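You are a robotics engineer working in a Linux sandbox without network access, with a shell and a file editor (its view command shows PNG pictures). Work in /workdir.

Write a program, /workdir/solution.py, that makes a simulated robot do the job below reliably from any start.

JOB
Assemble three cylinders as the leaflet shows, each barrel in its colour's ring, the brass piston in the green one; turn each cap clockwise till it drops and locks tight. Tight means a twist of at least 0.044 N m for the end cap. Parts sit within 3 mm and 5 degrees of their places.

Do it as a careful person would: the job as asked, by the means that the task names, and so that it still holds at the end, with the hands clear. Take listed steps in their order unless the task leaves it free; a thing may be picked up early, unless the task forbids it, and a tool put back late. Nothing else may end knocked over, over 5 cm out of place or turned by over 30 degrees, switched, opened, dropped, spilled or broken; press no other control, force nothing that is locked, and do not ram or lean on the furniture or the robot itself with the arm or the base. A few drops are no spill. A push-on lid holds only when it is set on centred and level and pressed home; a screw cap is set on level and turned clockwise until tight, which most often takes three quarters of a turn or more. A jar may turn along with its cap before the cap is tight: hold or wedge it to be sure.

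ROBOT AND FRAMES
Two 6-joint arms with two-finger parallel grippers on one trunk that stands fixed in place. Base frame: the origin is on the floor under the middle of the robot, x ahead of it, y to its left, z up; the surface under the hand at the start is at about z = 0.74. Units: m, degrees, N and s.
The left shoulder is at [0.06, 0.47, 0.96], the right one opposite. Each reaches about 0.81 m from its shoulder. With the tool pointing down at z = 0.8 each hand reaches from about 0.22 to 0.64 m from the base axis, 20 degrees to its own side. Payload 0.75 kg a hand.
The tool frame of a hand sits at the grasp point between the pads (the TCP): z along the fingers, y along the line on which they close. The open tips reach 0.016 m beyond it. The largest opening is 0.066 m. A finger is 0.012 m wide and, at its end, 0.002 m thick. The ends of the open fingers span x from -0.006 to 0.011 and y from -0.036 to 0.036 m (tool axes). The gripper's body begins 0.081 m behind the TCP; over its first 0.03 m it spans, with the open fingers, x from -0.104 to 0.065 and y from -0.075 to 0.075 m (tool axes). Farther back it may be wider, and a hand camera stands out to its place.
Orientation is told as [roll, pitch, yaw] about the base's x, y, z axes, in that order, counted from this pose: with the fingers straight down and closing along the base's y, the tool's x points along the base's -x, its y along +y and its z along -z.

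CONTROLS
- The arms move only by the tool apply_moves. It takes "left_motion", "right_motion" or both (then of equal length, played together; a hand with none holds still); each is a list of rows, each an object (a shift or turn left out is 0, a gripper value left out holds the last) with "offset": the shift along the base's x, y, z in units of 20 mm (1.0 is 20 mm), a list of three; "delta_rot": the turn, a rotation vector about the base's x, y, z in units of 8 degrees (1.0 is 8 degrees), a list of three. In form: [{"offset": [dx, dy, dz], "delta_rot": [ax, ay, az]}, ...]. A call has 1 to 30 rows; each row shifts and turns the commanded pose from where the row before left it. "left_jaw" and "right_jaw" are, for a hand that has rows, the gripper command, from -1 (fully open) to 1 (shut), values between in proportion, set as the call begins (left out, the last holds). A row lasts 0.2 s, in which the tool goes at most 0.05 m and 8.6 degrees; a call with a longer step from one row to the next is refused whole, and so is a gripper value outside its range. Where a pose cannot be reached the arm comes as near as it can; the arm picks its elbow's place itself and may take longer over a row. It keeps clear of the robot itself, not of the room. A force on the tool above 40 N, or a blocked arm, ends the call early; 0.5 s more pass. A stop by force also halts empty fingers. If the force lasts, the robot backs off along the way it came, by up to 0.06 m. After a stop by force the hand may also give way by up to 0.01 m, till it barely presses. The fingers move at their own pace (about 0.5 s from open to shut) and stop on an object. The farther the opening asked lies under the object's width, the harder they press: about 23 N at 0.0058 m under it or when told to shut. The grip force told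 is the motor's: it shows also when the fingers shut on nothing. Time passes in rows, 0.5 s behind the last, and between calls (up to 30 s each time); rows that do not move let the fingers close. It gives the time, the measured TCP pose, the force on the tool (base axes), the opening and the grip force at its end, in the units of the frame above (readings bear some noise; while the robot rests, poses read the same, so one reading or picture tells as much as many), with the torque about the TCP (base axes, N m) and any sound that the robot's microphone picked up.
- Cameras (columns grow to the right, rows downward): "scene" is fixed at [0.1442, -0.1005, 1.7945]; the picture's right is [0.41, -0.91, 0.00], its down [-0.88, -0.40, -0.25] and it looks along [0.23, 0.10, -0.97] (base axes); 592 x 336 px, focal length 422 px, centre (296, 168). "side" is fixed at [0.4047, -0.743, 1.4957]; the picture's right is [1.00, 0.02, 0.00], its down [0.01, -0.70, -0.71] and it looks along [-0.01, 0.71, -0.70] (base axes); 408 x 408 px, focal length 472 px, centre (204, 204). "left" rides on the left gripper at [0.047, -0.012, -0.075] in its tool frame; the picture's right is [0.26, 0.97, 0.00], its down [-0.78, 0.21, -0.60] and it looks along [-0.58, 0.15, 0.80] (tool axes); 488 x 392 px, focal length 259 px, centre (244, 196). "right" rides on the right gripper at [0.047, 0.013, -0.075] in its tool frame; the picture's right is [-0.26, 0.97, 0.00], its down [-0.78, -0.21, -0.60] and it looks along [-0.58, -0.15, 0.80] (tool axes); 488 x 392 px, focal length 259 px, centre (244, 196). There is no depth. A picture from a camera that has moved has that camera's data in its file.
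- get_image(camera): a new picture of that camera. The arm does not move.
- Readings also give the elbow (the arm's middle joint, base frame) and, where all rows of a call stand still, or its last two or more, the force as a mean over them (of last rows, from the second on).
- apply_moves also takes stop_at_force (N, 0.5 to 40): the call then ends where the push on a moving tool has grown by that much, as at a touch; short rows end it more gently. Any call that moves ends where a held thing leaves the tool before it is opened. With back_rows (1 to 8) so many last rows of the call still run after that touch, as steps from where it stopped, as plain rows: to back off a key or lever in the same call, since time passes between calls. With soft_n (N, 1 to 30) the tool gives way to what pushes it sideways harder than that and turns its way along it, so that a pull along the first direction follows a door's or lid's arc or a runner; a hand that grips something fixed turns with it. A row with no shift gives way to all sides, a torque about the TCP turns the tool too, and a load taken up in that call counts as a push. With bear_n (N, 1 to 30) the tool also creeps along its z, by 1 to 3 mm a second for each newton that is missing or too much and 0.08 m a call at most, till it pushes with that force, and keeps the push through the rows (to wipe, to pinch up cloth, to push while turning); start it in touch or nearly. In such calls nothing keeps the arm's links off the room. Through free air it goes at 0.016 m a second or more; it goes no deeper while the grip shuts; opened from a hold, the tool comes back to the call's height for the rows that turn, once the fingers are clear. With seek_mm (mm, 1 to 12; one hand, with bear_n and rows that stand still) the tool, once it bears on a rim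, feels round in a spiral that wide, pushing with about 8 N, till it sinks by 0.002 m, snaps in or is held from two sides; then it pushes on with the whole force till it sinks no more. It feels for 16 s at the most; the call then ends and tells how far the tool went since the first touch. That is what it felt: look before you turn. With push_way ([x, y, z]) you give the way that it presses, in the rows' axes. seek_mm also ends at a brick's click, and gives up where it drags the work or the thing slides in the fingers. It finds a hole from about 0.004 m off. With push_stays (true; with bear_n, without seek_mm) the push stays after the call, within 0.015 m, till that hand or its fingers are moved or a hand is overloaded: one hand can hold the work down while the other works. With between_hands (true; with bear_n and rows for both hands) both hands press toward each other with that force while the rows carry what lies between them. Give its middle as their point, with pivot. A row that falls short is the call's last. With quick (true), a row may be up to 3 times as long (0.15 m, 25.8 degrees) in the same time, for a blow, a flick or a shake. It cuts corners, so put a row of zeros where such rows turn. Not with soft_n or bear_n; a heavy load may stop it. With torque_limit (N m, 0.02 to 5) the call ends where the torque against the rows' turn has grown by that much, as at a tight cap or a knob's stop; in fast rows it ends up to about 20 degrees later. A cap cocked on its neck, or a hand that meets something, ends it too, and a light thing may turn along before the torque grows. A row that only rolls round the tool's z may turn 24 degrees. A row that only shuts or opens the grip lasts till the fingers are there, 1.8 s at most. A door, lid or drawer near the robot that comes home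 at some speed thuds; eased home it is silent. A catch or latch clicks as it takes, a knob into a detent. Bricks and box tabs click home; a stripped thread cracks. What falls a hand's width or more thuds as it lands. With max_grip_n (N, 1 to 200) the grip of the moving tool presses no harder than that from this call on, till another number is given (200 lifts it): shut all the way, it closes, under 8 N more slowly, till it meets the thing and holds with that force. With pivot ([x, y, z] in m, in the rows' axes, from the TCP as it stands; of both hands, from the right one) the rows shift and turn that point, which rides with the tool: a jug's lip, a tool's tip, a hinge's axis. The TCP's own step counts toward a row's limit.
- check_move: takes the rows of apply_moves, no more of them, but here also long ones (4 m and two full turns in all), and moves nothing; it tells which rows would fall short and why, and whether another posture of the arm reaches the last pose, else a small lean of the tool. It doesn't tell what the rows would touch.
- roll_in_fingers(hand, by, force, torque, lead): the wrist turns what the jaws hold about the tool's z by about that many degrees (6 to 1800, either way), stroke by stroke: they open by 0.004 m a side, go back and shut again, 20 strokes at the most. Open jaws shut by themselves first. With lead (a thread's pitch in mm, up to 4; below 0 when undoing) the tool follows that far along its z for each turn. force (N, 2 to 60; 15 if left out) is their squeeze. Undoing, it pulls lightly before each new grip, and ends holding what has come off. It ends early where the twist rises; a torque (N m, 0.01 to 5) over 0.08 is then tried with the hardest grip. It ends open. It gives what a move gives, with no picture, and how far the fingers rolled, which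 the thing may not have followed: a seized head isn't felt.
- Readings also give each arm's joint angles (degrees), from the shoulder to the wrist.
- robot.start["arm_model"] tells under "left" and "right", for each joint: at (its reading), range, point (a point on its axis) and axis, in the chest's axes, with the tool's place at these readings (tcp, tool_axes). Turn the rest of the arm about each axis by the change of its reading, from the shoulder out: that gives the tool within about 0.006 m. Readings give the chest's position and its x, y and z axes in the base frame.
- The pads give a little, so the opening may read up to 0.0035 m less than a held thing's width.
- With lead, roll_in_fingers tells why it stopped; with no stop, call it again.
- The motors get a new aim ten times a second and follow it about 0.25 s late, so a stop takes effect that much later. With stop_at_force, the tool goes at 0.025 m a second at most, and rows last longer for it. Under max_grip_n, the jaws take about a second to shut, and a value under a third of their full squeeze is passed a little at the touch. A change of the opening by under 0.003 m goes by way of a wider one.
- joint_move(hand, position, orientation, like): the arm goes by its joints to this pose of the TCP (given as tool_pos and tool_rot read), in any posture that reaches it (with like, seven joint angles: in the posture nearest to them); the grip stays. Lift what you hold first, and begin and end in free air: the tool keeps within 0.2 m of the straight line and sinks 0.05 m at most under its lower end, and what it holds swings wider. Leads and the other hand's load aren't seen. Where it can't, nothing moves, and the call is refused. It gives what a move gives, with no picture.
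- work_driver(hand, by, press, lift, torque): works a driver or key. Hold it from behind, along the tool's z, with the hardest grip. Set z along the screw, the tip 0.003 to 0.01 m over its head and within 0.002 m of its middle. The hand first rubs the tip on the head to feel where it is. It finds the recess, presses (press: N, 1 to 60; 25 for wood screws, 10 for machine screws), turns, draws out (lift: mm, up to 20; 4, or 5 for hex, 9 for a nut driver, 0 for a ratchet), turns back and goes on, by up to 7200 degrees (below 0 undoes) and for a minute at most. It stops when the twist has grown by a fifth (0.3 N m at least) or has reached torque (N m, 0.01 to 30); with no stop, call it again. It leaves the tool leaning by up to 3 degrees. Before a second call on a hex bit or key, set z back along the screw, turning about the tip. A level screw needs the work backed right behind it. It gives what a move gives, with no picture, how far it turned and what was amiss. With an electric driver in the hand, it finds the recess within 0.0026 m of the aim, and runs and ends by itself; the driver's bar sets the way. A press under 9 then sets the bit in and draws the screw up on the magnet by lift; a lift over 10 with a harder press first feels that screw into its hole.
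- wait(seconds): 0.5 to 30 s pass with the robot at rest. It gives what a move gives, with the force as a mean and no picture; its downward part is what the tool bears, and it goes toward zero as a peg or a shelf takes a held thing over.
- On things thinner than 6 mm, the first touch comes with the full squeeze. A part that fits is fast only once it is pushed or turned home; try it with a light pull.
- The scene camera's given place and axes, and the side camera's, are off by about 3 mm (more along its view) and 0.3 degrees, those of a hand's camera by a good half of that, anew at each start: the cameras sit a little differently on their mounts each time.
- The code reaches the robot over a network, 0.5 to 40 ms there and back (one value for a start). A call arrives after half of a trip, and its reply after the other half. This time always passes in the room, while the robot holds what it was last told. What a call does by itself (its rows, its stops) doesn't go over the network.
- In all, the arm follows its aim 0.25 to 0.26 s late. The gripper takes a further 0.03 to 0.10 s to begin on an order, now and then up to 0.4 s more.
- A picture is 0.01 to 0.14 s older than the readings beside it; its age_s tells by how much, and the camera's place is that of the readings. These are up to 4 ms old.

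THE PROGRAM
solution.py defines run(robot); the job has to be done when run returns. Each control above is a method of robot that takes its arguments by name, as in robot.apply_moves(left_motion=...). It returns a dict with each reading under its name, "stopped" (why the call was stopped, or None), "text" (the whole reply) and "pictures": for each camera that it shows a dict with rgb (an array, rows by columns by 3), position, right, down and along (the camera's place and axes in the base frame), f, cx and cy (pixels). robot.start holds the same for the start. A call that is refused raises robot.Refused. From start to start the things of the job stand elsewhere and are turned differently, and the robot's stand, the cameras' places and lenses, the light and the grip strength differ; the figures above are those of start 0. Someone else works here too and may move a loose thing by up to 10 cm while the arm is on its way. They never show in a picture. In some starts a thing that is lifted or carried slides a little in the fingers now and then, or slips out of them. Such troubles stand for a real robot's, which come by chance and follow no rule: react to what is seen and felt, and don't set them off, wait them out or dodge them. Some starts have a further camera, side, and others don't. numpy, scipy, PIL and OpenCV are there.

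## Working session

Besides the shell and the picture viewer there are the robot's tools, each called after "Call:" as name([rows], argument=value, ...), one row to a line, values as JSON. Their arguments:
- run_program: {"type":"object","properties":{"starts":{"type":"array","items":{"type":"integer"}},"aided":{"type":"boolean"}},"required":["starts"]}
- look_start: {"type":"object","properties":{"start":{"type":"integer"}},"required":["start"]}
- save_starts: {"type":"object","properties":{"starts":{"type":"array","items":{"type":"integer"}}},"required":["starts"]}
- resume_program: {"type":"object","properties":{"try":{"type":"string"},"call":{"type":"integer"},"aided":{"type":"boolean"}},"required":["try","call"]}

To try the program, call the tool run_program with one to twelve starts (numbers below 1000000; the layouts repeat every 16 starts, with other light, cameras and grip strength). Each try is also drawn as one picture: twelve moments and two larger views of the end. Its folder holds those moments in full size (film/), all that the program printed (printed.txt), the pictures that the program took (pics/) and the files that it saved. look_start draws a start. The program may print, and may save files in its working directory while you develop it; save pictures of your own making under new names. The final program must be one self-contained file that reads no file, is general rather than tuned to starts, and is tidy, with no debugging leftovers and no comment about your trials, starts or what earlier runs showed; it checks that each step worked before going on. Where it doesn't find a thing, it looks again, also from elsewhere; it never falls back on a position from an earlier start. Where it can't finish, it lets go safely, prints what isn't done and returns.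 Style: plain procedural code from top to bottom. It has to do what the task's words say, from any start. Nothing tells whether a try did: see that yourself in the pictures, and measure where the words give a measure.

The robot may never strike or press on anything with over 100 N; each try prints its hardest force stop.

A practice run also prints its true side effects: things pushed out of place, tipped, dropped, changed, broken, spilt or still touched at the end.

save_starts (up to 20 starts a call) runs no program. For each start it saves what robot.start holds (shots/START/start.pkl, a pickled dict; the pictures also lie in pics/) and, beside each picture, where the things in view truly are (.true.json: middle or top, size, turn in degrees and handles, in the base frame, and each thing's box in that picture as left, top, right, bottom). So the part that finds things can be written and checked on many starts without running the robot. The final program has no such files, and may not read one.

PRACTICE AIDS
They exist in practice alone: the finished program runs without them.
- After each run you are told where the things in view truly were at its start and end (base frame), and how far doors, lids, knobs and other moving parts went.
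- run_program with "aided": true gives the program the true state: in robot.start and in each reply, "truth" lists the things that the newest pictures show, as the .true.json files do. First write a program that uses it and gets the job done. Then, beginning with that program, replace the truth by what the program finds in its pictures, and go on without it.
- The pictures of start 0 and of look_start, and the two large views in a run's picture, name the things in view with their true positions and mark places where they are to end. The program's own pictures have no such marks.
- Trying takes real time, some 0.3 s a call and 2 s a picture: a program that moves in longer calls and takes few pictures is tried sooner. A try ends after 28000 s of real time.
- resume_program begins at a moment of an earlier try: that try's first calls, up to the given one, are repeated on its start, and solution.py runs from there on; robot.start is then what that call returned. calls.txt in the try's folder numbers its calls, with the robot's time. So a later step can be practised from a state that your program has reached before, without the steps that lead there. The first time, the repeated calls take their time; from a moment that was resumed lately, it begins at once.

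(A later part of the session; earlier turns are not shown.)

```bash
cd /workdir && cat lib/e_plan.py lib/f_survey.py
```

```text
# ---------------------------------------------------------------- planning

YAWS = np.arange(0, 360, 10) * DEG
TILTS = np.array([-40, -34, -27, -20, -10, 0, 10, 20, 30, 36, 42, 47, 52, 57]) * DEG
SIGHT = np.array([-0.44, 0, 0.9])
HOPELESS = 60.0
BODY = np.vstack([grid([-104, -62], np.linspace(-75, 75, 5), [-95, -140]),
                  grid([-20, 22, 65], np.linspace(-75, 75, 5), [-81]), grid([38, 60], [-24, 0, 24], [-68]),
                  grid([-40, 40], [-40, 40], [-160, -230])]) * MM
FINGER = np.vstack([tip + np.linspace(0, 1, 9)[:, None] ** 1.6 * np.subtract(root, tip) for tip, root in [
    ((-1.2, 0, 16.6), (-21, 5.6, -40)), ((-1.2, 2.6, 16.6), (-21, 27, -40)), ((4, 2.6, 16.5), (0, 27, -40)),
    ((10, 2.6, 16.4), (20, 27, -40)), ((10, 0, 16.4), (20, 6, -40))]])
# An obstacle is an upright box with rounded corners: x, y, yaw, half length, half width, radius, top.
ROBOT_STAND = (-0.33, 0, 0, 0.5, 1, 0, TABLE + 0.09)
# The robot keeps these points of its hand this far from its stand.
KNUCKLES, KEEP_OFF = np.array([(0, 30, -45), (0, -30, -45)]) * MM, 43 * MM


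def box(pose, half_length, half_width, radius, height):
    return (*pose[:2, 3], bearing(pose[:, 0]), half_length, half_width, radius, pose[2, 3] + height)


def obstacles(world, but=None):
    """All that stands on the table, but for the parts at one place."""
    boxes = [ROBOT_STAND]
    if world["jig"] is not None:
        boxes += [box(world["jig"], 0.04, 0.126, 0, 0)]
        boxes += [box(ring_pose(world["jig"], ring), 0, 0, 27.2 * MM, 7.8 * MM) for ring in RINGS]
    if world["leaflet"] is not None:
        boxes += [box(world["leaflet"], LEAFLET[0] * (1 - level), LEAFLET[1], 0, LEAFLET[2] * (level + 0.1))
                  for level in np.arange(0, 1, 0.1)]
    boxes += [box(pose, 0, 0, 30 * MM, 0) for pose in world["stand"]]
    for part in world["loose"] + world["fitted"]:
        if but is None or length(part["pose"][:2, 3] - but[:2]) > 6 * MM:
            size = SIZES[part["kind"]]
            boxes += [box(part["pose"], 0, 0, size[0], size[1])]
    return np.array(boxes)


def gap(points, boxes):
    """The least distance between the points and the boxes; below zero if a point is inside one."""
    x, y, yaw, half_length, half_width, radius, top = boxes.T
    dx, dy = points[:, :1] - x, points[:, 1:2] - y
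    a = abs(dx * np.cos(yaw) + dy * np.sin(yaw)) - half_length
    b = abs(dy * np.cos(yaw) - dx * np.sin(yaw)) - half_width
    beside = np.hypot(np.maximum(a, 0), np.maximum(b, 0)) + np.minimum(np.maximum(a, b), 0) - radius
    return np.maximum(beside, points[:, 2:] - top).min()


def finger_gap(pose, opening, boxes):
    return gap(carry(pose, np.vstack([on_finger(FINGER, side, opening) for side in (-1, 1)]) * MM), boxes)


def body_gap(pose, boxes):
    points = carry(pose, BODY)
    return min(gap(points, boxes), points[:, 2].min() - TABLE - 8 * MM)


def stand_gap(arm, q):
    return gap(carry(forward(arm["hand"], q), KNUCKLES), np.array([ROBOT_STAND])) - KEEP_OFF


def hand_pose(place, yaw, tilt, back=0.0):
    """The pose that pinches at the place, or stands back from it along the camera's line of sight.

    The fingers close on the level; with a tilt below zero the camera is on the upper side.
    """
    axes = rot_z(yaw) @ rot_y(np.pi - tilt)
    return frame(place - axes @ (PINCH + back * SIGHT), axes)


def strain(arm, pose, opening, boxes):
    """How awkward a pose is: a stretched arm, a straight wrist, joints near their ends, little room."""
    q = joints_for(arm, pose)
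    spare = np.minimum(q - JOINT_LOW, JOINT_HIGH - q) / DEG
    if spare.min() < 0:
        return HOPELESS
    lacks = np.r_[(np.array([10, 9.5, 31, 30, 23, 12]) - spare) / (5, 3, 12, 20, 9, 6),
                  (7 - finger_gap(pose, opening, boxes) / MM) / 2, (20 - body_gap(pose, boxes) / MM) / 4,
                  (12 - stand_gap(arm, q) / MM) / 4,
                  [4 - length(q - failed) / (10 * DEG) for failed in arm["shunned"]]]
    return min(np.sum(np.maximum(lacks, 0) ** 2) + 0.2 * q[3] ** 2, HOPELESS)


def detour(arm, pose):
    return 0.15 * abs(inverse(arm["hand"], pose) - arm["q"]).max() + 0.3 * arm["parked"]


def route(arm, goal, boxes):
    """Joints that lead up, across and down to the goal, as low as is clear of the obstacles."""
    start = true_pose(arm, arm["aim"])
    margin = 0.015 if arm["held"] is None else 0.03
    best_room, best_path = -1.0, None
    for height, inward in sorted(grid([0.07, 0.09, 0.12, 0.17, 0.32], [0, 0.06, 0.12]), key=sum):
        ends = [raised(pose, max(TABLE + height - pose[2, 3], 0)) for pose in (start, goal)]
        first, last = (within_range([joints_for(arm, low), joints_for(arm, high)])[1]
                       for low, high in zip((start, goal), ends))
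        poses = []
        for t in np.linspace(0, 1, len(poses_between(arm["hand"], first, last)) + 2):
            pose = true_pose(arm, first + t * (last - first))
            pose[:3, 3] -= inward * np.sin(np.pi * t) * outward(arm, pose[:3, 3])[:, 0]
            pose[2, 3] = (1 - t) * ends[0][2, 3] + t * ends[1][2, 3]
            poses.append(pose)
        path = np.unwrap([joints_for(arm, pose) for pose in poses], axis=0)
        room = min(min(finger_gap(pose, arm["opening"], boxes) - margin, body_gap(pose, boxes) - 0.02)
                   for pose in poses[1:-1])
        room -= max(np.max(JOINT_LOW - path), np.max(path - JOINT_HIGH), 3 * DEG) - 3 * DEG
        if room > best_room:
            best_room, best_path = room, path
        if room >= 0:
            break
    return best_path


def travel(world, arm, goal, opening=None):
    """Takes the hand to a pose in free air, with the other arm out of the way."""
    for other in world["arms"]:
        if other is not arm:
            park(world, other)
    arm["parked"] = False
    follow_route(world, arm, goal, opening)


def follow_route(world, arm, goal, opening=None):
    across = route(arm, goal, obstacles(world))
    up = line(arm, true_pose(arm, arm["aim"]), true_pose(arm, across[0]), 0.02)
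    down = line(arm, true_pose(arm, across[-1]), goal, 0.015)
    drive(arm, [*up, *across, *down], **({} if opening is None else jaw_order(arm, opening)))


def park(world, arm):
    if not arm["parked"]:
        follow_route(world, arm, hand_pose(np.array([0.36, 0.44 * SIDES[arm["hand"]], TABLE + 0.29]), 0, 0))
        arm["parked"] = True


def viewpoint(world, arms, place, back, yaws=YAWS[::2], tilts=TILTS, best_tilt=-27 * DEG):
    """The arm and the pose that suit best for a look at the place."""
    boxes = obstacles(world)
    options = []
    for arm, yaw, tilt in itertools.product(arms, yaws, tilts):
        pose = hand_pose(place, yaw, tilt, back)
        cost = strain(arm, pose, FULL_OPENING, boxes) + detour(arm, pose) + 3 * abs(tilt - best_tilt)
        options.append((cost, arm, pose))
    cost, arm, pose = min(options, key=lambda option: option[0])
    return (arm, pose) if cost < HOPELESS / 3 else (None, None)


# ---------------------------------------------------------------- looking round

# Places on the left arm's side that are looked at from high up; the right arm's are their mirror images.
OVERVIEW = [(0.42, 0), (0.31, 0.26), (0.6, 0.29)]
# Looks at the jig from unlike postures: shift along it, distance, yaw from the shoulder's bearing, tilt.
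PROBES = [(0.04, 0.13, -140, -35), (0.06, 0.06, 155, -25), (0.04, 0.07, 50, 25), (0.06, 0.1, -10, 10)]


def blockers_in(world, view):
    """The fitted parts and the part in the hand, as shapes and poses."""
    parts = [(SHAPES[part["kind"]], part["pose"]) for part in world["fitted"] if part["kind"] != "spring"]
    if view["held"] is not None:
        parts.append((SHAPES[view["held"]["kind"]], view["tool"] @ view["held"]["pose"]))
    return parts


def reckon_camera(view):
    """Places a hand view anew, by what is now known of its arm's errors."""
    view["tool"] = true_pose(view["arm"], view["q"])
    view["camera"] = view["tool"] @ view["arm"]["mount"]


def sight_jig(world, view):
    """Gives the jig's pose as a hand view shows it, or None, and learns the arm's errors from it."""
    reckon_camera(view)
    arm, blockers = view["arm"], blockers_in(world, view)
    rough = len(arm["sightings"]) < 5
    guess = find_jig(view) if rough else None
    if guess is None and arm["sightings"]:
        guess = world["jig"]
    if guess is None or len(visible_edges(view, SHAPES["jig"], guess, blockers)[0]) < (300 if rough else 120):
        return None
    guess = sweep(view, SHAPES["jig"], guess, 8 * MM if rough else 4 * MM, blockers)
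    spread, reaches = ((20, 20, 20, 5, 5, 5), (6, 4, 3, 2, 2)) if rough else ((4, 4, 4, 1.5, 1.5, 1.5), (3, 3, 2, 2))
    seen, share, information = fit_shape(view, SHAPES["jig"], guess, spread, blockers, reaches)
    dbg("    jig", arm["hand"], share, step_between(world["jig"], seen) / np.repeat([MM, DEG], 3))  #D
    if share < 0.55:
        return None
    learn_errors(arm, view, world["jig"], seen, information)
    seen = invert(view["tool"]) @ seen
    reckon_camera(view)
    return view["tool"] @ seen


def look(world, arm):
    view = hand_view(arm)
    view["jig"] = sight_jig(world, view)
    return view


def look_at(world, arms, place, back, **choice):
    """Goes to look at a place with one of these arms; gives the view, or None if the place is out of reach."""
    arm, pose = viewpoint(world, arms, np.array(place), back, **choice)
    if arm is None:
        return None
    travel(world, arm, pose, FULL_OPENING)
    if not arm["camera known"]:
        calibrate_camera(arm)
    return hand_view(arm) if world["jig"] is None else look(world, arm)


def scene_view(world):
    """A new picture from the fixed camera. Until the jig is found, it is looked for in that."""
    picture = world["robot"].get_image(camera="scene")["pictures"]["scene"]
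    view = make_view(picture, camera_pose(picture))
    view["call"] = len(_LOG)  #D
    guess = find_jig(view) if world["jig"] is None else None
    if guess is not None:
        jig, share, _ = fit_shape(view, SHAPES["jig"], guess, (5, 5, 0.1, 0.01, 0.01, 3), reaches=(3, 2, 2))
        dbg("scene jig", share, jig[:3, 3] / MM, bearing(jig[:, 0]) / DEG)  #D
        world["jig"] = jig
    return view


def doubt(world, part):
    """How much surer a find must be, where such a part has been gone for in vain."""
    return 0.12 * sum(kind == part["kind"] and length(place - part["pose"][:2, 3]) < 12 * MM
                      for kind, place in world["misses"])


def note_parts(world, view):
    """Adds what a view shows to the list of loose parts; of two that overlap, the surer one stays."""
    for kind in sorted({kind for kind, _ in steps_left(world)}):
        for part in spot_parts(world, view, kind):
            rivals = [other for other in world["loose"] if length(other["pose"][:2, 3] - part["pose"][:2, 3])
                      < max(SIZES[kind][0] + SIZES[other["kind"]][0] - 4 * MM, 18 * MM * (other["kind"] == kind))]
            needed = [other["score"] + (part["range"] - other["range"]) * (other["kind"] == kind) for other in rivals]
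            if part["score"] > max([(0.48 if kind == "spring" else 0.6) + doubt(world, part), *needed]):
                forget(world, *rivals)
                world["loose"].append(part)


def forget(world, *parts):
    for group in ("loose", "fitted"):
        world[group] = [other for other in world[group] if not any(other is part for part in parts)]


def survey(world):
    """Finds the jig, the leaflet, the mat and the parts, and learns the errors of both arms."""
    for arm in world["arms"]:
        hold_here(arm)
        park(world, arm)
    scene, views = scene_view(world), []
    for arm, (x, y) in itertools.product(world["arms"], OVERVIEW):
        views.append(look_at(world, [arm], (x, y * SIDES[arm["hand"]], TABLE), 0.29))
        if world["jig"] is None:
            scene_view(world)
    views = [view for view in views if view]
    if world["jig"] is None:
        guesses = [guess for guess in map(find_jig, views) if guess is not None]
        if not guesses:
            raise RuntimeError("the jig is nowhere to be seen")
        world["jig"] = nudged(guesses[0], np.median([step_between(guesses[0], guess) for guess in guesses], 0))
    for view in views:
        sight_jig(world, view)
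    world["leaflet"] = find_leaflet([scene, *views], world["jig"])
    for arm, (shift, back, yaw, tilt) in itertools.product(world["arms"][::-1], PROBES):
        side = SIDES[arm["hand"]]
        place = world["jig"][:3, 3] + (0, shift * side, 0)
        yaws = bearing(place - SHOULDER[arm["hand"]]) + side * (yaw + np.arange(-20, 21, 10)) * DEG
        views.append(look_at(world, [arm], place, back, yaws=yaws, best_tilt=tilt * DEG))
    for view in filter(None, views):
        reckon_camera(view)
        note("survey", view=slim(view))  #D
        note_parts(world, view)
        world["mat"] += sample(colour_map(view, "mat") - 0.65 * view["clear"], project(view, FIELD))
    world["stand"] = [part["pose"] for part in world["loose"] if part["kind"] == "cap"]
    note("mat", mat=world["mat"], jig=world["jig"], leaflet=world["leaflet"])  #D
    show_parts(world)  #D


def loose_parts(world, kind):
    return [part for part in world["loose"] if part["kind"] == kind]


def look_round(world, kind, place):
    """Notes the parts that show round a place, and looks closer where a part of this kind merely seems to be."""
    view = look_at(world, world["arms"], place, 0.2)
    if view is None:
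        return
    note("search", view=slim(view), at=np.array(place))  #D
    note_parts(world, view)
    hints = [part for part in spot_parts(world, view, kind) if part["score"] > 0.3 + doubt(world, part)]
    for hint in sorted(hints, key=lambda part: -part["score"])[:2]:
        if not loose_parts(world, kind):
            view = look_at(world, world["arms"], hint["pose"][:3, 3], 0.06)
            if view and examine(view, hint, 10 * MM) and looks_right(view, kind, hint["pose"]):
                world["loose"].append(hint)


def search(world, kind):
    """Looks for a part: first round the place where one was lost, then all over the table."""
    jig = world["jig"][:3, 3]
    places = list(grid([jig[0] - 0.14, jig[0] + 0.16], jig[1] + np.linspace(-0.36, 0.36, 5), [TABLE]))
    places.sort(key=lambda place: length(place - world["lost at"]))
    for place in [(*world["lost at"][:2], TABLE), *places]:
        look_round(world, kind, place + 0.06 * (world["vain searches"] > 0) * rot_z(2.4 * world["vain searches"])[:, 0])
        if loose_parts(world, kind):
            return
    world["misses"].clear()
    world["vain searches"] += 1
    raise RuntimeError(f"no {kind} is to be seen")


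def depth_spread(kind):
    """How far a fit may move a part along the line of sight; the distance of a small part hardly shows."""
    return 1.0 if SIZES[kind][0] > 15 * MM else 0.05


def examine(view, part, reach):
    """Refits a loose part's pose to a close view; tells whether its shape is there. One side may be propped up."""
    kind = part["kind"]
    pose, score = locate(view, kind, part["pose"], reach, (5, 5, depth_spread(kind), 0.5, 0.5, 0.01))
    if score < 0.75:
        propped = frame((0, 0, SIZES[kind][0] * (np.sin(18 * DEG) - np.sin(lean(pose)))), rot_y(18 * DEG))
        guesses = [pose] + [frame(pose[:3, 3], rot_z(yaw)) @ propped @ frame(axes=rot_z(bearing(pose[:, 0]) - yaw))
                            for yaw in YAWS[::6]]
        leaning, better = max((locate(view, kind, guess, 4 * MM, (5, 5, depth_spread(kind), 10, 10, 0.01))
                               for guess in guesses), key=lambda fit: fit[1])
        if better > score + 0.1:
            pose, score = leaning, better
    dbg("  examine", kind, score, step_between(part["pose"], pose)[:3] / MM, "lean", lean(pose) / DEG, tru(pose, kind))  #D
    note("examine", view=slim(view), fits=[(kind, pose)])  #D
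    if score > 0.38:
        part.update(pose=pose, score=score, range=0.0)
    return score > 0.38


def turned_to_gap(view, barrel):
    """A barrel's pose with its x axis through one of the three dark gaps between its ledges."""
    points = circle(16.5, 25, count=72)[:, :3]
    pixels = project(view, carry(barrel, points))
    shown = sample(view["clear"], pixels) > 0.99
    angle, light = bearing(points.T)[shown], np.log(sample(view["image"], pixels).sum(1) + 20)[shown]
    waves = np.column_stack([wave(k * angle) for k in (3, 1, 0) for wave in (np.cos, np.sin)])
    third = np.linalg.lstsq(waves, light, rcond=None)[0][:2]
    return barrel @ frame(axes=rot_z(bearing(-third) / 3))


def turned_to_lug(view, cap):
    """A cap's pose with its x axis through one of the three lugs that show under its rim from the side."""
    points = circle(16.5, 0.3, count=120)[:, :3]
    eye = carry(invert(cap), view["camera"][:3, 3])
    pixels = project(view, carry(cap, points))
    angle = bearing(points.T)
    shown = (np.cos(angle - bearing(eye)) > 0.3) & (sample(view["clear"], pixels) > 0.99)
    shown &= ~hidden(points, eye, np.array([(0, 20.6, -1, 5, 8)]) * MM)
    orange = sample(view["image"], pixels)[shown] @ (1, 0, -1)
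    turns = np.arange(0, 120, 2) * DEG
    lugs = np.cos(3 * (angle[shown] - turns[:, None])) > np.cos(33 * DEG)
    return cap @ frame(axes=rot_z(turns[np.argmax(lugs @ (orange - np.percentile(orange, 70)))]))
```

```bash
cd /workdir && cat lib/g_handle.py
```

```text
# ---------------------------------------------------------------- picking up and setting down

# For each sort of part, in millimetres: the fingertips' height on it, its width there, and the grip in newtons.
GRIPS = {"barrel": (14, 39.2, 200), "piston": (13.5, 7, 200), "spring": (9.5, 14.7, 8), "cap": (3.5, 39.2, 200)}
# In millimetres above the jig's plate: the mouth that a part enters, and the seat on which it ends.
MOUTHS = {"barrel": 7.8, "piston": 23.4, "spring": 23.4, "cap": 25}
SEATS = {"barrel": 0, "piston": 2.5, "spring": 7, "cap": 21}
# The tilt of the hand at which each sort is handled best.
BEST_TILTS = {"barrel": -20 * DEG, "piston": -20 * DEG, "spring": -25 * DEG, "cap": 5 * DEG}
TIPS = np.array([(10, 0, 16.4), (-1.2, 0, 16.6)]) * MM
RELAY_COST = 4.0
SLIDES = np.array([0, 3, 6, 9]) * MM
# For fitting a part in the fingers: the spread, the swings in degrees that are tried, the margin by which
# a slide or a swing must match better, and the least match that is trusted.
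IN_HAND = {"barrel": ((1.5, 0.6, 1, 1, 4, 1), [0], 0.06, 0.35),
           "piston": ((1.5, 0.12, 0.05, 0.05, 4, 0.05), [0], 0.12, 0.35),
           "spring": ((1.5, 0.5, 0.05, 4, 8, 0.05), [0, -15, 15], 0.05, 0.64),
           "cap": ((1.5, 0.6, 1, 1, 4, 1), [0], 0.06, 0.35)}


def sort_of(kind):
    return kind.split()[-1]


def open_width(kind):
    return (GRIPS[sort_of(kind)][1] + 13) * MM


def grip_pose(kind, pose, yaw, tilt):
    """The hand's pose for gripping a part that has this pose."""
    hand = hand_pose(np.zeros(3), yaw, tilt)
    height = GRIPS[sort_of(kind)][0] * MM - carry(hand, TIPS)[:, 2].min()
    return frame(carry(pose, (0, 0, height))) @ hand


def grip_costs(world, kind, pose):
    """How awkward it is to hold a part at this pose, for each arm, tilt and yaw."""
    boxes = obstacles(world, but=pose[:3, 3])
    return np.array([[[strain(arm, grip_pose(kind, pose, yaw, tilt), open_width(kind), boxes)
                       + 3 * (tilt - BEST_TILTS[sort_of(kind)]) ** 2
                       for yaw in YAWS] for tilt in TILTS] for arm in world["arms"]])


def cheapest(world, costs):
    arm, tilt, yaw = np.unravel_index(costs.argmin(), costs.shape)
    return world["arms"][arm], TILTS[tilt], YAWS[yaw]


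def plan_grip(world, part, seat):
    """For each arm, tilt and yaw: the cost of bringing the part to its seat, and whether one grip will do."""
    take, give = grip_costs(world, part["kind"], part["pose"]), grip_costs(world, part["kind"], seat)
    relayed = give.min() + RELAY_COST * (1 + 2 * world["relays"])
    if part.get("lugs known"):
        turn = round((bearing(part["pose"][:, 0]) - bearing(seat[:, 0])) / YAWS[1])
        give = np.min([np.roll(give, turn + k * len(YAWS) // 3, 2) for k in range(3)], 0)
    else:
        give = np.broadcast_to(give.min(2, keepdims=True), give.shape)
    return take + np.minimum(give, relayed), give < relayed


def lose(world, part):
    forget(world, part)
    world["lost at"] = part["pose"][:3, 3]
    world["misses"].append((part["kind"], part["pose"][:2, 3]))
    raise RuntimeError(f"the {part['kind']} is not where it was")


def read_lugs(world, cap):
    view = look_at(world, world["arms"], carry(cap["pose"], (0, 0, 16 * MM)), 0.03, tilts=np.array([30, 35, 40]) * DEG,
                   best_tilt=40 * DEG)
    if not view or not examine(view, cap, 15 * MM):
        lose(world, cap)
    cap.update({"pose": turned_to_lug(view, cap["pose"]), "lugs known": True})
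    dbg("  lug error", phase_error(cap["pose"], "cap", 60))  #D
    note("lugs", view=slim(view), fits=[("cap", cap["pose"])])  #D


def approach(world, part, seat):
    """Brings a hand over the part; gives the arm, the grip's yaw and tilt, and whether that grip reaches the seat."""
    chosen = None
    for _ in range(3):
        costs, direct = plan_grip(world, part, seat)
        if chosen is not None and costs[chosen] < costs.min() + 1.5:
            break
        if costs.min() >= HOPELESS:
            lose(world, part)
        chosen = np.unravel_index(costs.argmin(), costs.shape)
        arm, tilt, yaw = cheapest(world, costs)
        dbg(" plan", part["kind"], part["pose"][:3, 3] / MM, arm["hand"], "tilt", tilt / DEG, "yaw", yaw / DEG, "cost", costs.min(), direct[chosen])  #D
        travel(world, arm, raised(grip_pose(part["kind"], part["pose"], yaw, tilt), 0.04 * np.cos(tilt)), FULL_OPENING)
        view = look(world, arm)
        there = examine(view, part, 15 * MM) and (tilt > 33 * DEG or looks_right(view, part["kind"], part["pose"]))
        if not there:
            forget(world, part)
        note_parts(world, view)
        if not there:
            lose(world, part)
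    return arm, yaw, tilt, direct[chosen]


def pick_up(world, arm, part, yaw, tilt):
    """Grips the part that the hand hovers over, and lifts it."""
    kind = part["kind"]
    tips, width, force = GRIPS[sort_of(kind)]
    above = SIZES[kind][1] + (6 - tips) * MM
    glide(arm, raised(grip_pose(kind, part["pose"], yaw, tilt), above), **jaw_order(arm, open_width(kind)))
    if not examine(hand_view(arm), part, 4 * MM):
        lose(world, part)
    goal = grip_pose(kind, part["pose"], yaw, tilt)
    settle(arm, raised(goal, above), across=1.5 * MM, upward=3 * MM)
    glide(arm, goal, pace=3 * MM)
    settle(arm, goal, upward=(0.7 if kind == "cap" else 1.3) * MM, tries=10)
    dbg("  at grip", step_between(goal, true_pose(arm)) / np.repeat([MM, DEG], 3))  #D
    set_jaws(arm, 0, force, rows=8)
    dbg("  closed", arm["opening"] / MM)  #D
    if abs(arm["opening"] / MM - width) > 2.5:
        raise RuntimeError(f"the fingers have missed the {kind}")
    forget(world, part)
    pose = invert(true_pose(arm)) @ part["pose"]
    squared = nudged(pose, np.r_[0, -pose[1, 3], 0, np.cross(pose[:3, 2], pose[:3, 2] * (1, 0, 1))])
    arm["held"] = dict(part, pose=squared, gripped=squared)
    glide(arm, raised(goal, 0.03))
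    check_hold(hand_view(arm))


def is_holding(arm):
    return arm["held"] is not None and abs(arm["opening"] / MM - GRIPS[sort_of(arm["held"]["kind"])][1]) < 3


def check_hold(view):
    """Refits the pose of the part in the fingers, but for its spin. It may have slid, and a spring may have swung."""
    arm, kind, gripped = view["arm"], view["held"]["kind"], view["held"]["gripped"]
    if not is_holding(arm):
        raise RuntimeError(f"the {kind} has slipped")
    spread, swings, margin, least = IN_HAND[sort_of(kind)]
    guesses = [frame(PINCH, rot_y(swing * DEG)) @ frame(-PINCH) @ gripped @ frame((0, 0, -slide))
               for slide in SLIDES for swing in swings]
    fits = [locate(dict(view, camera=arm["mount"]), kind, guess, (5 * MM, 0), spread) for guess in guesses]
    pose, score = max(fits, key=lambda fit: fit[1] + margin * (fit is fits[0]))
    dbg("  slides", np.array([fit[1] for fit in fits]))  #D
    if score > least:
        view["held"]["pose"] = nudged(gripped, np.r_[(pose - gripped)[:3, 3], np.cross(gripped[:3, 2], pose[:3, 2])])
    dbg("  held", score, step_between(gripped, view["held"]["pose"]) / np.repeat([MM, DEG], 3), "lean", lean(view["tool"] @ pose) / DEG, tru(view["tool"] @ pose, kind))  #D
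    note("held", view=slim(view), fits=[(kind, view["tool"] @ pose)])  #D


def holding_pose(arm, target, height=0.0):
    """The pose of the hand that has the held part at this height over the target."""
    return raised(target @ invert(arm["held"]["pose"]), height)


def easiest(world, arm, targets, turns=YAWS):
    """Of these poses for the held part, each spun by any of the turns, the least awkward one."""
    boxes = obstacles(world, but=targets[0][:3, 3])
    return min((target @ frame(axes=rot_z(turn)) for target in targets for turn in turns), key=lambda target: (
        strain(arm, holding_pose(arm, target), arm["opening"], boxes) + detour(arm, holding_pose(arm, target))))


def let_go(arm):
    """Stops bearing down, opens the fingers a little, and rises clear."""
    drive(arm, [arm["q"]], rest=0)
    set_jaws(arm, arm["opening"] + 8 * MM, rows=5)
    arm["held"] = None
    glide(arm, raised(true_pose(arm), 0.035), pace=5 * MM)


def free_spot(world, arms):
    """A place on the bare mat that these arms reach with ease."""
    room = cv2.distanceTransform(np.uint8(world["mat"] > 0), cv2.DIST_L2, 3)[::6, ::6].ravel() * CELL
    places, boxes = FIELD[::6, ::6].reshape(-1, 3), obstacles(world)
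    room = np.minimum(room + 0.03, [gap(place[None], boxes[boxes[:, 6] > TABLE]) for place in places])
    stretch = np.max([abs(length(places[:, :2] - SHOULDER[arm["hand"]][:2]) - 0.45) for arm in arms], 0)
    return places[np.argmin(stretch + 3 * np.maximum(0.07 - room, 0) + 0.3 * length(places - world["jig"][:3, 3]))]


def set_down(world, arm, arms):
    """Stands the held part on the mat, where these arms reach it."""
    target = easiest(world, arm, [frame(free_spot(world, arms))])
    dbg(" set down", target[:3, 3] / MM)  #D
    travel(world, arm, holding_pose(arm, target, 0.02))
    check_hold(look(world, arm))
    glide(arm, holding_pose(arm, target, 8 * MM), pace=4 * MM)
    lower(arm, np.r_[foot(arm)[:2], TABLE], 6 * MM)
    spin = bearing(true_pose(arm) @ arm["held"]["pose"][:, 0])
    world["loose"].append(dict(arm["held"], pose=frame((*foot(arm)[:2], TABLE), rot_z(spin)), score=1.0, range=0.3))
    let_go(arm)


# ---------------------------------------------------------------- fitting parts

# How a part is led in: its cant in degrees, and how deep it must go in millimetres.
ENTRIES = {"barrel": (0, 4.5), "piston": (12, 7), "spring": (4, 5.5), "cap": (0, 2.8)}
SINK = 1.3 * MM


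def foot(arm):
    """Where the middle of the held part's underside is."""
    return carry(true_pose(arm), arm["held"]["pose"][:3, 3])


def lower(arm, place, depth, sway=np.zeros(3), patience=0):
    """Lowers the held part's foot to a place and on by a depth, with a light push; tells whether it got so deep.

    While the part stands on something, it is rubbed to and fro and urged aside by sway, for patience steps.
    """
    first, sunk, rubs, aside, unloaded = true_pose(arm), 0.5 * MM, 0, np.zeros(3), [1.0]
    trail = []  #D
    for _ in range(30 + patience):
        start, before = foot(arm), aside
        spare = np.median(unloaded) + (5 if start[2] > place[2] + 2.5 * MM else 1.8) - arm["push"]
        if sunk >= 0.5 * MM:
            unloaded.append(arm["push"])
        elif spare < 0:
            rubs += 1
            aside = rubs * sway + (0.6 + 0.1 * rubs) * MM * rot_z(2.6 * rubs)[:, 0]
        if start[2] <= place[2] - depth or rubs > patience or length((place - start)[:2]) > 6 * MM:
            break
        miss = 0.35 * (place + before - start) + aside - before
        miss = np.r_[miss[:2], -np.clip(sunk, 0, SINK), 0, 0, step_between(true_pose(arm), first)[5]]
        turns = joint_step(arm, miss, arm["held"]["pose"][:3, 3], np.array([0, 1, 0, 1, 1, 1]))
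        turns[1] = -SINK * np.clip((spare + 1) / 2.5, 0.01, 1) / jacobian(arm["q"])[2, 1]
        trim(arm, turns)
        sunk = start[2] - foot(arm)[2]
        trail.append(np.r_[(foot(arm) - place) @ outward(arm, place) / MM, rubs])  #D
    note("lower", trail=np.array(trail), kind=arm["held"]["kind"], place=place)  #D
    dbg("  lower", len(trail), (foot(arm) - place + (0, 0, depth)) / MM, rubs, tru(frame(foot(arm)), arm["held"]["kind"]))  #D
    return foot(arm)[2] <= place[2] - depth


def fitted_part(world, ring, sort):
    return next((part for part in world["fitted"] if part["ring"] == ring and sort_of(part["kind"]) == sort), None)


def axis_seen(world, view, ring):
    """The pose of a ring, or of the barrel in it, as a close view shows it; and how sure the match is."""
    blockers = blockers_in(world, view)
    jig, score = locate(view, "jig", world["jig"] if view["jig"] is None else view["jig"], 3 * MM,
                        (2, 2, 1, 0.3, 0.3, 0.3), blockers)
    barrel = fitted_part(world, ring, "barrel")
    if barrel is None or not barrel["done"]:
        return ring_pose(jig, ring), score
    others = [blocker for blocker in blockers if blocker[1] is not barrel["pose"]]
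    pose, share = locate(view, barrel["kind"], ring_pose(jig, ring), 1.5 * MM, (1, 1, 0.3, 0.1, 0.1, 0.01), others)
    return (pose, max(score, share)) if share > 0.3 else (ring_pose(jig, ring), score)


def sight_mouth(world, arm, ring, mouth, height):
    """Holds the part over the mouth and looks at both; gives the mouth's pose as it is seen."""
    glide(arm, holding_pose(arm, mouth, height), pace=4 * MM)
    view = look(world, arm)
    check_hold(view)
    axis, score = axis_seen(world, view, ring)
    place = carry(axis, (0, 0, MOUTHS[sort_of(arm["held"]["kind"])] * MM))
    dbg("  axis", score, (place - mouth[:3, 3]) / MM)  #D
    note("axis", view=slim(view), fits=[(ring + " barrel", axis)])  #D
    return frame(place, mouth[:3, :3]) if score > 0.5 else mouth


def insert(world, arm, ring, seat):
    """Brings the held part into its ring or barrel, and lets it go there.

    A canted part lands with its low edge inside the mouth, and that edge leads it in. A cap is only set on.
    """
    sort = sort_of(arm["held"]["kind"])
    cant, depth = ENTRIES[sort]
    turn = np.r_[0, 0, 0, cant * DEG * outward(arm, seat[:3, 3])[:, 1]]
    mouth = easiest(world, arm, [nudged(seat, turn), nudged(seat, -turn)], YAWS[::12 if sort == "cap" else 1])
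    travel(world, arm, holding_pose(arm, mouth, 0.022))
    mouth = sight_mouth(world, arm, ring, mouth, 0.02)
    for attempt in range(4):
        mouth = sight_mouth(world, arm, ring, mouth, 9 * MM)
        sway = 2.5 * MM * mouth[:3, 2] * (1, 1, 0)
        target = frame(0.2 * MM * attempt * rot_z(2.4 * attempt)[:, 0] - 2 * sway) @ mouth
        settle(arm, holding_pose(arm, target, 8 * MM), upward=3 * MM, point=arm["held"]["pose"][:3, 3])
        if lower(arm, target[:3, 3], depth * MM, sway, patience=12 * (sort != "cap")):
            return let_go(arm)
        if sort == "cap" and np.all(abs(foot(arm) - target[:3, 3]) < (1.5 * MM, 1.5 * MM, 3 * MM)):
            return let_go(arm)
    glide(arm, holding_pose(arm, mouth, 0.02), pace=4 * MM)
    raise RuntimeError(f"the {sort} does not go in")


def mouth_pose(world, kind, ring):
    barrel = fitted_part(world, ring, "barrel")
    return raised(barrel["pose"] if barrel else ring_pose(world["jig"], ring), MOUTHS[sort_of(kind)] * MM)


def choose_part(world, kind, ring):
    """The loose part of this kind that is surest and easiest to bring to the ring."""
    if not loose_parts(world, kind):
        search(world, kind)
    return min(loose_parts(world, kind), key=lambda part: (
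        plan_grip(world, part, mouth_pose(world, kind, ring))[0].min() + 60 * max(0.65 - part["score"], 0)))


def fit_part(world, part, ring):
    """Moves a part: into its place if one grip will do, or else to where the next grip can."""
    kind, seat = part["kind"], mouth_pose(world, part["kind"], ring)
    if kind == "cap" and not part.get("lugs known"):
        read_lugs(world, part)
    arm, yaw, tilt, direct = approach(world, part, seat)
    pick_up(world, arm, part, yaw, tilt)
    forget(world, fitted_part(world, ring, sort_of(kind)))
    if direct:
        try:
            insert(world, arm, ring, seat)
        finally:
            if not is_holding(arm):
                pose = raised(ring_pose(world["jig"], ring), SEATS[sort_of(kind)] * MM)
                world["fitted"].append({"kind": kind, "ring": ring, "pose": pose, "done": False, "nudges": 0})
    else:
        nearest = min(world["arms"], key=lambda other: length(seat[:3, 3] - SHOULDER[other["hand"]]))
        set_down(world, arm, [arm, nearest])
        world["relays"] += 1
```

```bash
cd /workdir && cat lib/h_finish.py lib/i_run.py dev/devwrap.py; cat dev/sm.py dev/d.sh dev/e
```

```text
# ---------------------------------------------------------------- checking the fit, and locking the caps

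# A rim stands proud above this height; a cap is tight at this twist, in N m.
FLUSH, TIGHT = 2.45 * MM, 0.06
# The fingertips' height over the jig's plate for a nudge, in millimetres.
NUDGE_HEIGHTS = {"barrel": 18, "piston": 30, "spring": 28, "cap": 26.5}
PRESS = 20.0
PRESS_OPENING = 25 * MM
STROKE = np.arange(0, 91, 10) * DEG


def press_pose(top, yaw, tilt):
    """The pose in which both fingertips stand on a cap, on either side of its middle."""
    hand = hand_pose(np.zeros(3), yaw, tilt)
    tips = carry(hand, TIPS)
    return frame(top - tips[tips[:, 2] < tips[:, 2].min() + 0.5 * MM].mean(0)) @ hand


def plan_stroke(world, top):
    """The arm, tilt and first yaw that suit best for turning a cap clockwise."""
    boxes = obstacles(world, but=top)
    costs = np.array([[[strain(arm, press_pose(top, yaw, tilt), PRESS_OPENING, boxes) + 3 * abs(tilt)
                        for yaw in YAWS] for tilt in TILTS] for arm in world["arms"]])
    costs = np.max([np.roll(costs, k, 2) for k in range(len(STROKE))], 0)
    dbg(" stroke", cheapest(world, costs)[0]["hand"], np.degrees(cheapest(world, costs)[1:]), costs.min())  #D
    return cheapest(world, costs)


def stroke(arm, poses, push):
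    """Turns the hand through these poses; gives the twist about the vertical on the way to each."""
    twists = []
    for pose in poses[1:]:
        drive(arm, np.linspace(arm["aim"], joints_for(arm, pose), 4)[1:], rest=0, push=push)
        twists.append(arm["reply"][arm["hand"] + "_torque"][2])
    return np.array(twists)


def turn_cap(world, cap):
    """Turns a cap clockwise under the fingertips, whose push also holds its barrel; gives the last stroke's twist."""
    top = carry(cap["pose"], (0, 0, SIZES["cap"][1]))
    arm, tilt, yaw = plan_stroke(world, top)
    above = [raised(press_pose(top, yaw - turn, tilt), 0.02) for turn in STROKE]
    travel(world, arm, above[0], PRESS_OPENING)
    idle = stroke(arm, above, 0)
    for _ in range(2):
        drive(arm, [joints_for(arm, pose) for pose in above[::-1]])
        view = look(world, arm)
        pose, score = locate(view, "cap", cap["pose"], 3 * MM, (2, 2, 2, 0.5, 0.5, 0.01))
        note("lock", view=slim(view), fits=[("cap", pose)])  #D
        poses = [press_pose(carry(pose, (0, 0, SIZES["cap"][1])), yaw - turn, tilt) for turn in STROKE]
        glide(arm, raised(poses[0], 5 * MM), pace=5 * MM)
        settle(arm, raised(poses[0], 5 * MM))
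        glide(arm, poses[0], pace=2 * MM)
        drive(arm, [arm["aim"]] * 5, push=np.linspace(2, PRESS, 5))
        twist = stroke(arm, poses, PRESS) - idle
        dbg("  twist", twist, step_between(poses[-1], true_pose(arm))[:3] / MM, arm["push"], tru(pose, "cap"), tru(pose, cap["ring"] + " barrel"))  #D
        drive(arm, [arm["aim"]] * 4, rest=0, push=np.linspace(PRESS, 0, 4))
        glide(arm, raised(poses[-1], 0.02), pace=4 * MM)
    return np.median(twist)


def outer_fit(view, part, axis):
    """How a barrel or a cap sits, and the level way in which it would have to slide."""
    kind, seat = part["kind"], raised(axis, SEATS[sort_of(part["kind"])] * MM)
    pose, score = max((locate(view, kind, raised(seat, height * MM), reach * MM, (2, 2, 2, 5, 5, 0.01))
                       for height, reach in ((0, 5), (4, 5), (4, 18))), key=lambda fit: fit[1])
    shift, turn = step_between(seat, pose).reshape(2, 3)
    dbg("  " + sort_of(kind), score, np.r_[shift / MM, turn / DEG], tru(pose, kind), tru(pose, part["ring"] + " barrel"))  #D
    note("outer", view=slim(view), fits=[(kind, pose)])  #D
    if score < 0.45 or not looks_right(view, kind, pose):
        return "missing", None
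    if shift[2] + SIZES[kind][0] * length(turn) < FLUSH and length(shift) < 4 * MM:
        return "home", None
    return "caught" if length(turn) > 2 * DEG else "perched", np.cross(turn, (0, 0, 0.02)) - shift * (1, 1, 0)


def inner_fit(view, part, axis):
    """The same for a piston or a spring: it must show inside the bore, and must not cover the bore's rim."""
    def around(image, radius):
        return sample(image, project(view, carry(axis, circle(radius, 23, count=60)[:, :3])))

    bore = SHAPES[part["ring"] + " barrel"]["tubes"][1, 2] / MM
    rim = around(view["image"], bore + 1)
    bare = np.median(rim, 0)
    covered = (length(rim - bare) > 0.3 * length(bare)) & (around(view["clear"], bore + 1) > 0.99)
    if part["kind"] == "spring":
        colours = np.array([around(view["image"], radius) for radius in np.arange(4.5, bore, 0.5)])
        darkest = (3 * colours[..., :2].max(2) - 2 * colours[..., 2]).min(0) / bare.max()
        there = np.percentile(darkest, 15) < 0.25
        dbg("  inner", np.percentile(darkest, 15), covered.mean(), tru(axis, "spring"))  #D
    else:
        there = around(colour_map(view, part["kind"].split()[0]), 2.6).mean() > 0.3
        dbg("  inner", there, covered.mean(), tru(axis, part["kind"]))  #D
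    note("inner", view=slim(view), fits=[(part["ring"] + " barrel", axis)])  #D
    if covered.mean() > 0.06:
        return "caught", -axis[:3, :3] @ circle(3, 0, count=60)[covered, :3].mean(0)
    return "home" if there else "missing", None


def inspect(world, part):
    """Looks how a fitted part sits; also notes how its barrel is turned."""
    sort = sort_of(part["kind"])
    place = carry(ring_pose(world["jig"], part["ring"]), (0, 0, 23 * MM))
    view = look_at(world, world["arms"], place, 0.03, best_tilt=0 if sort == "cap" else -27 * DEG)
    if view is None:
        raise RuntimeError(f"the {part['ring']} ring is out of sight")
    axis = axis_seen(world, view, part["ring"])[0]
    state, way = (outer_fit if sort in ("barrel", "cap") else inner_fit)(view, part, axis)
    if sort != "cap":
        fitted_part(world, part["ring"], "barrel")["pose"][:3, :3] = rot_z(bearing(turned_to_gap(view, axis)[:, 0]))
        dbg("  gap error", phase_error(fitted_part(world, part["ring"], "barrel")["pose"], part["ring"] + " barrel", 110))  #D
    return state, way


def nudge(world, part, way):
    """Slides a part that has not dropped the given way, by closing the fingers gently round its barrel's axis."""
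    place = ring_pose(world["jig"], part["ring"])[:3, 3]
    shift = min(0.7 * MM, 5 * MM - length(way)) * rot_z(bearing(way))[:, 0]
    shift[2] = (NUDGE_HEIGHTS[sort_of(part["kind"])] - GRIPS["cap"][0]) * MM
    costs = grip_costs(world, "cap", frame(place + shift * (0, 0, 1))) + 20 * np.cos(YAWS - bearing(way)) ** 2
    arm, tilt, yaw = cheapest(world, costs)
    travel(world, arm, raised(grip_pose("cap", frame(place + shift), yaw, tilt), 0.02), 58 * MM)
    place = axis_seen(world, look(world, arm), part["ring"])[0][:3, 3]
    goal = grip_pose("cap", frame(place + shift), yaw, tilt)
    glide(arm, goal, pace=3 * MM)
    if settle(arm, goal, across=0.6 * MM, upward=0.8 * MM) or settle(arm, goal, across=1.2 * MM, upward=1.2 * MM):
        set_jaws(arm, 0, 3, rows=8)
    dbg("NOTE n%d" % (arm["opening"] / MM))  #D
    let_go(arm)


def finish_part(world, part):
    """Looks at a fitted part, and helps it on if it has not dropped; a cap that has is turned until it is tight."""
    state, way = inspect(world, part)
    is_cap, twist = part["kind"] == "cap", part.pop("twist", 0.0)
    if state == "missing":
        lose(world, part)
    elif is_cap and state != "home" and part["nudges"] >= (3 if state == "caught" else 1):
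        # Its lugs rest on the barrel's ledges, so it is set on anew, a little farther clockwise.
        pose = mouth_pose(world, "cap", part["ring"]) @ frame((0, 0, -MM), rot_z(37 * DEG))
        dbg("NOTE again")  #D
        fit_part(world, {"kind": "cap", "pose": pose, "lugs known": True}, part["ring"])
    elif state != "home":
        part["nudges"] += 1
        nudge(world, part, way)
    elif is_cap and twist < TIGHT:
        part["twist"] = turn_cap(world, part)
    else:
        part["done"] = True
        if is_cap: dbg(" LOCKED", part["ring"], tru(part["pose"], "cap"), tru(part["pose"], part["ring"] + " barrel"))  #D


# ---------------------------------------------------------------- the job

STEPS = ([(ring + " barrel", ring) for ring in RINGS]
         + [("brass piston" if ring == "green" else "red piston", ring) for ring in RINGS]
         + [(kind, ring) for kind in ("spring", "cap") for ring in RINGS])
ATTEMPTS, MISHAPS = 30, 10


def is_done(world, kind, ring):
    part = fitted_part(world, ring, sort_of(kind))
    return part is not None and part["done"]


def steps_left(world):
    return [step for step in STEPS if not is_done(world, *step)]


def free_hands(world):
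    """Sets down what a hand still holds, and lifts both hands clear of the work."""
    for arm in world["arms"]:
        if is_holding(arm):
            set_down(world, arm, [arm])
        elif not arm["parked"]:
            if arm["held"] is not None:
                world["lost at"] = foot(arm)
            let_go(arm)


def do_step(world, kind, ring):
    world["relays"], mishaps, trouble = 0, 0, None
    for _ in range(ATTEMPTS):
        try:
            if trouble:
                free_hands(world)
            trouble, part = None, fitted_part(world, ring, sort_of(kind))
            if part is None:
                dbg("STEP", kind, ring)  #D
                fit_part(world, choose_part(world, kind, ring), ring)
            else:
                finish_part(world, part)
        except (RuntimeError, world["robot"].Refused) as error:
            dbg("TROUBLE", error)  #D
            trouble, mishaps = error, mishaps + 1
            if mishaps == MISHAPS:
                raise
        if is_done(world, kind, ring):
            return
    raise RuntimeError(f"the {kind} for the {ring} ring does not go home")


def run(robot):
    world = {"robot": robot, "arms": [new_arm(robot, hand) for hand in SIDES], "jig": None, "leaflet": None,
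             "mat": np.zeros(FIELD.shape[:2]), "stand": [], "loose": [], "fitted": [], "misses": [],
             "vain searches": 0}
    try:
        survey(world)
        world["lost at"] = world["jig"][:3, 3]
        for kind, ring in STEPS:
            do_step(world, kind, ring)
    except (RuntimeError, robot.Refused) as trouble:
        print("Stopped:", trouble)
    for arm in world["arms"]:
        park(world, arm)
    for kind, ring in steps_left(world):
        print(f"Not done: the {kind} for the {ring} ring")


# ================================================================ development only
import pickle as _pk, time as _time, traceback as _tb
np.set_printoptions(precision=2, suppress=True, linewidth=200)
_LOG = []
_NOTES = []
_TRUTH = {}
_OUT = []


def dbg(*a):
    _OUT.append(f"[{len(_LOG)}] " + " ".join(f"{x:.2f}" if isinstance(x, (float, np.floating)) else str(x) for x in a))


def note(tag, **k):
    _NOTES.append(dict(k, tag=tag, call=len(_LOG)))


def slim(view):
    return {k: view[k] for k in ("camera", "tool", "q", "f", "middle", "call", "opening") if k in view}


_NAMES = {"yellow barrel": "wide-bore barrel", "white barrel": "wide-bore barrel", "green barrel": "narrow-bore barrel", "red piston": "large piston",
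          "brass piston": "small piston", "spring": "coil spring", "cap": "end cap"}


def _near(pose, kind):
    c = [t for t in _TRUTH["last"] or [] if t["name"] == _NAMES[kind]]
    return min(c, key=lambda t: length(np.array(t["centre"]) - pose[:3, 3])) if c else None


def tru(pose, kind):
    t = _near(pose, kind)
    return "" if t is None else "T<%s %d,%d,%d y%d t%d>" % (kind.split()[-1], *np.round(np.array(t["centre"]) * 1000), t["yaw"], t["tilt"])


def phase_error(pose, kind, offset):
    t = _near(pose, kind)
    return None if t is None else (bearing(pose[:, 0]) / DEG - t["yaw"] - offset + 60) % 120 - 60


def show_parts(world):
    dbg("PARTS", " | ".join("%s %d,%d %.2f" % (p["kind"], *(p["pose"][:2, 3] * 1000), p["score"]) for p in sorted(world["loose"], key=lambda p: p["kind"])))


class _Proxy:
    def __init__(s, r):
        s._r = r; s.start = r.start; s.Refused = r.Refused
        s._old = []
        if "REPLAY" in globals():
            import glob, os
            d = "/workdir/runs/" + REPLAY[0]; D = _pk.load(open(d + "/log.pkl", "rb")); s.start = D["start"]; s._old = D["log"][:REPLAY[1]]
            F = sorted((f for f in glob.glob(d + "/pics/*.png") if "/000_" not in f), key=lambda f: int(os.path.basename(f).split("_")[0]))
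            for l in D["log"][::-1]:
                if l[0] == "get_image" and not isinstance(l[2], str):
                    for p in l[2]["pictures"].values():
                        if "file" not in p: p["file"] = F.pop()
        _TRUTH["last"] = s.start.get("truth")

    def __getattr__(s, n):
        f = getattr(s._r, n)

        def g(**k):
            try:
                if len(_LOG) < len(s._old):
                    m, _, r = s._old[len(_LOG)]; assert m == n, ("replay differs", len(_LOG), m, n)
                    if isinstance(r, str): raise s.Refused(r)
                    for p in r["pictures"].values(): p["rgb"] = cv2.imread(p["file"])[:, :, ::-1].copy()
                else: r = f(**k)
            except s._r.Refused as e:
                _LOG.append((n, k, str(e))); dbg("REFUSED", n, e); raise
            c = dict(r)
            c["pictures"] = {a: {x: y for x, y in p.items() if x != "rgb"} for a, p in (r.get("pictures") or {}).items()}
            _LOG.append((n, k, c))
            if r.get("truth"): _TRUTH["last"] = r["truth"]
            if r.get("stopped"): dbg("STOPPED", r["stopped"])
            if r.get("sound"): dbg("SOUND", r["sound"])
            return r
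        return g


_run = run


def run(robot):
    t = _time.time()
    try:
        robot = _Proxy(robot); _run(robot)
    except Exception:
        dbg(_tb.format_exc()); print(_tb.format_exc()[-600:])
    finally:
        _pk.dump(dict(start=robot.start, log=_LOG, notes=_NOTES), open("log.pkl", "wb"))
        open("dbg.txt", "w").write("\n".join(_OUT) + "\n")
        print("calls", len(_LOG), "real", round(_time.time() - t), "cpu", round(_time.process_time()))
from L import *
import re
# compact summary of runs: sm.py 029
for d in sorted(glob.glob('/workdir/runs/%s*'%sys.argv[1]),key=lambda d:int(d.split('start')[1])):
    out=[]
    for l in open(d+'/dbg.txt'):
        c=l.split(']')[0][1:]; w=l.split()
        if ' STEP ' in l: out.append('| %s %s%s'%(c,w[-2][0].upper(),w[-1][0]))
        elif ' plan ' in l: out.append(re.search('left|right',l).group()[0])
        elif 'set down' in l: out.append('relay')
        elif '  lower' in l: z=float(re.findall(r'\[([^\]]*)\]',l)[1].split()[2]); out.append('+' if z<=0 else '-%.0f'%z)
        elif 'TROUBLE' in l: out.append('!!%s{%s}'%(c,re.sub(r'stopped in row \d+ ','',l.split('TROUBLE ')[1].strip())[:48]))
        elif 'LOCKED' in l:
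            m=re.findall(r',(\d+) y(-?\d+) t(\d+)',l); out.append('L(%s,%d)'%(m[0][0],(int(m[0][1])-int(m[1][1]))%120) if len(m)==2 else 'L')
        elif 'Traceback' in l: out.append('CRASH')
        elif 'unsettled' in l: out.append('u')
        elif 'NOTE' in l: out.append('<%s>'%l.split('NOTE ')[1].strip())
    print(d.split('/')[-1],' '.join(out))
#!/bin/bash
# d.sh run from to [grep -v pattern]
awk -v a=$2 -v b=$3 '{n=substr($1,2,length($1)-2)+0; if(n>=a&&n<=b)print}' /workdir/runs/$1/dbg.txt | grep -Ev "${4:-    jig}" | sed -E 's/  */ /g; s/([0-9]\.[0-9])[0-9]([] ])/\1\2/g; s/\[ /[/g' | cut -c1-${W:-150}
#!/bin/bash
cd /workdir/dev; python3 -c "
import sys; sys.path.insert(0,'.')
from ed import *
exec(sys.stdin.read())"
```

```bash
cd /workdir && ls runs | tail -8; W=200 dev/d.sh 035_start12 425 500
```

```text
034_start15
034_start2
034_start5
034_start6
035_start1
035_start12
035_start13
035_start6
[428] at grip [0.1 -0.5 0.4 -0.1 -0.2 -0.4]
[429] closed 38.30
[431] slides [0.8 0.8 0.5 0.2]
[431] held 0.8 [-0.1 -0.3 -0.0 1.2 -0.1 -0.4] lean 1.5 T<cap 345,-319,794 y-13 t2>
[434] slides [0.8 0.8 0.5 0.3]
[434] held 0.8 [0.1 -0.2 -0.0 1.0 -0.0 -0.4 ] lean 0.3 T<cap 418,49,802 y86 t1>
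[434] axis 0.7 [-0.2 -2.0 0.4 ]
[436] slides [0.7 0.7 0.5 0.3]
[436] held 0.7 [0.2 -0.2 -0.2 1.0 0.0 -0.4 ] lean 0.1 T<cap 420,50,794 y86 t1>
[436] axis 0.7 [0.1 -0.0 -0.0]
[458] lower 21 [1.1 1.5 3.0] 1 T<cap 421,51,783 y86 t2>
[464] cap 0.7 [2.6 0.3 2.1 -0.1 -0.1 -0. ] T<cap 422,51,783 y86 t0> T<barrel 420,49,766 y-21 t0>
[464] stroke 0 0.0 250.0 0.01
[489] twist [0.2 0.1 0.2 0.2 0.2 0.1 0.2 0.2 0.2 ] [0.4 -1.9 2.4] 26.9 T<cap 423,49,782 y0 t4> T<barrel 421,50,766 y-70 t0>
```

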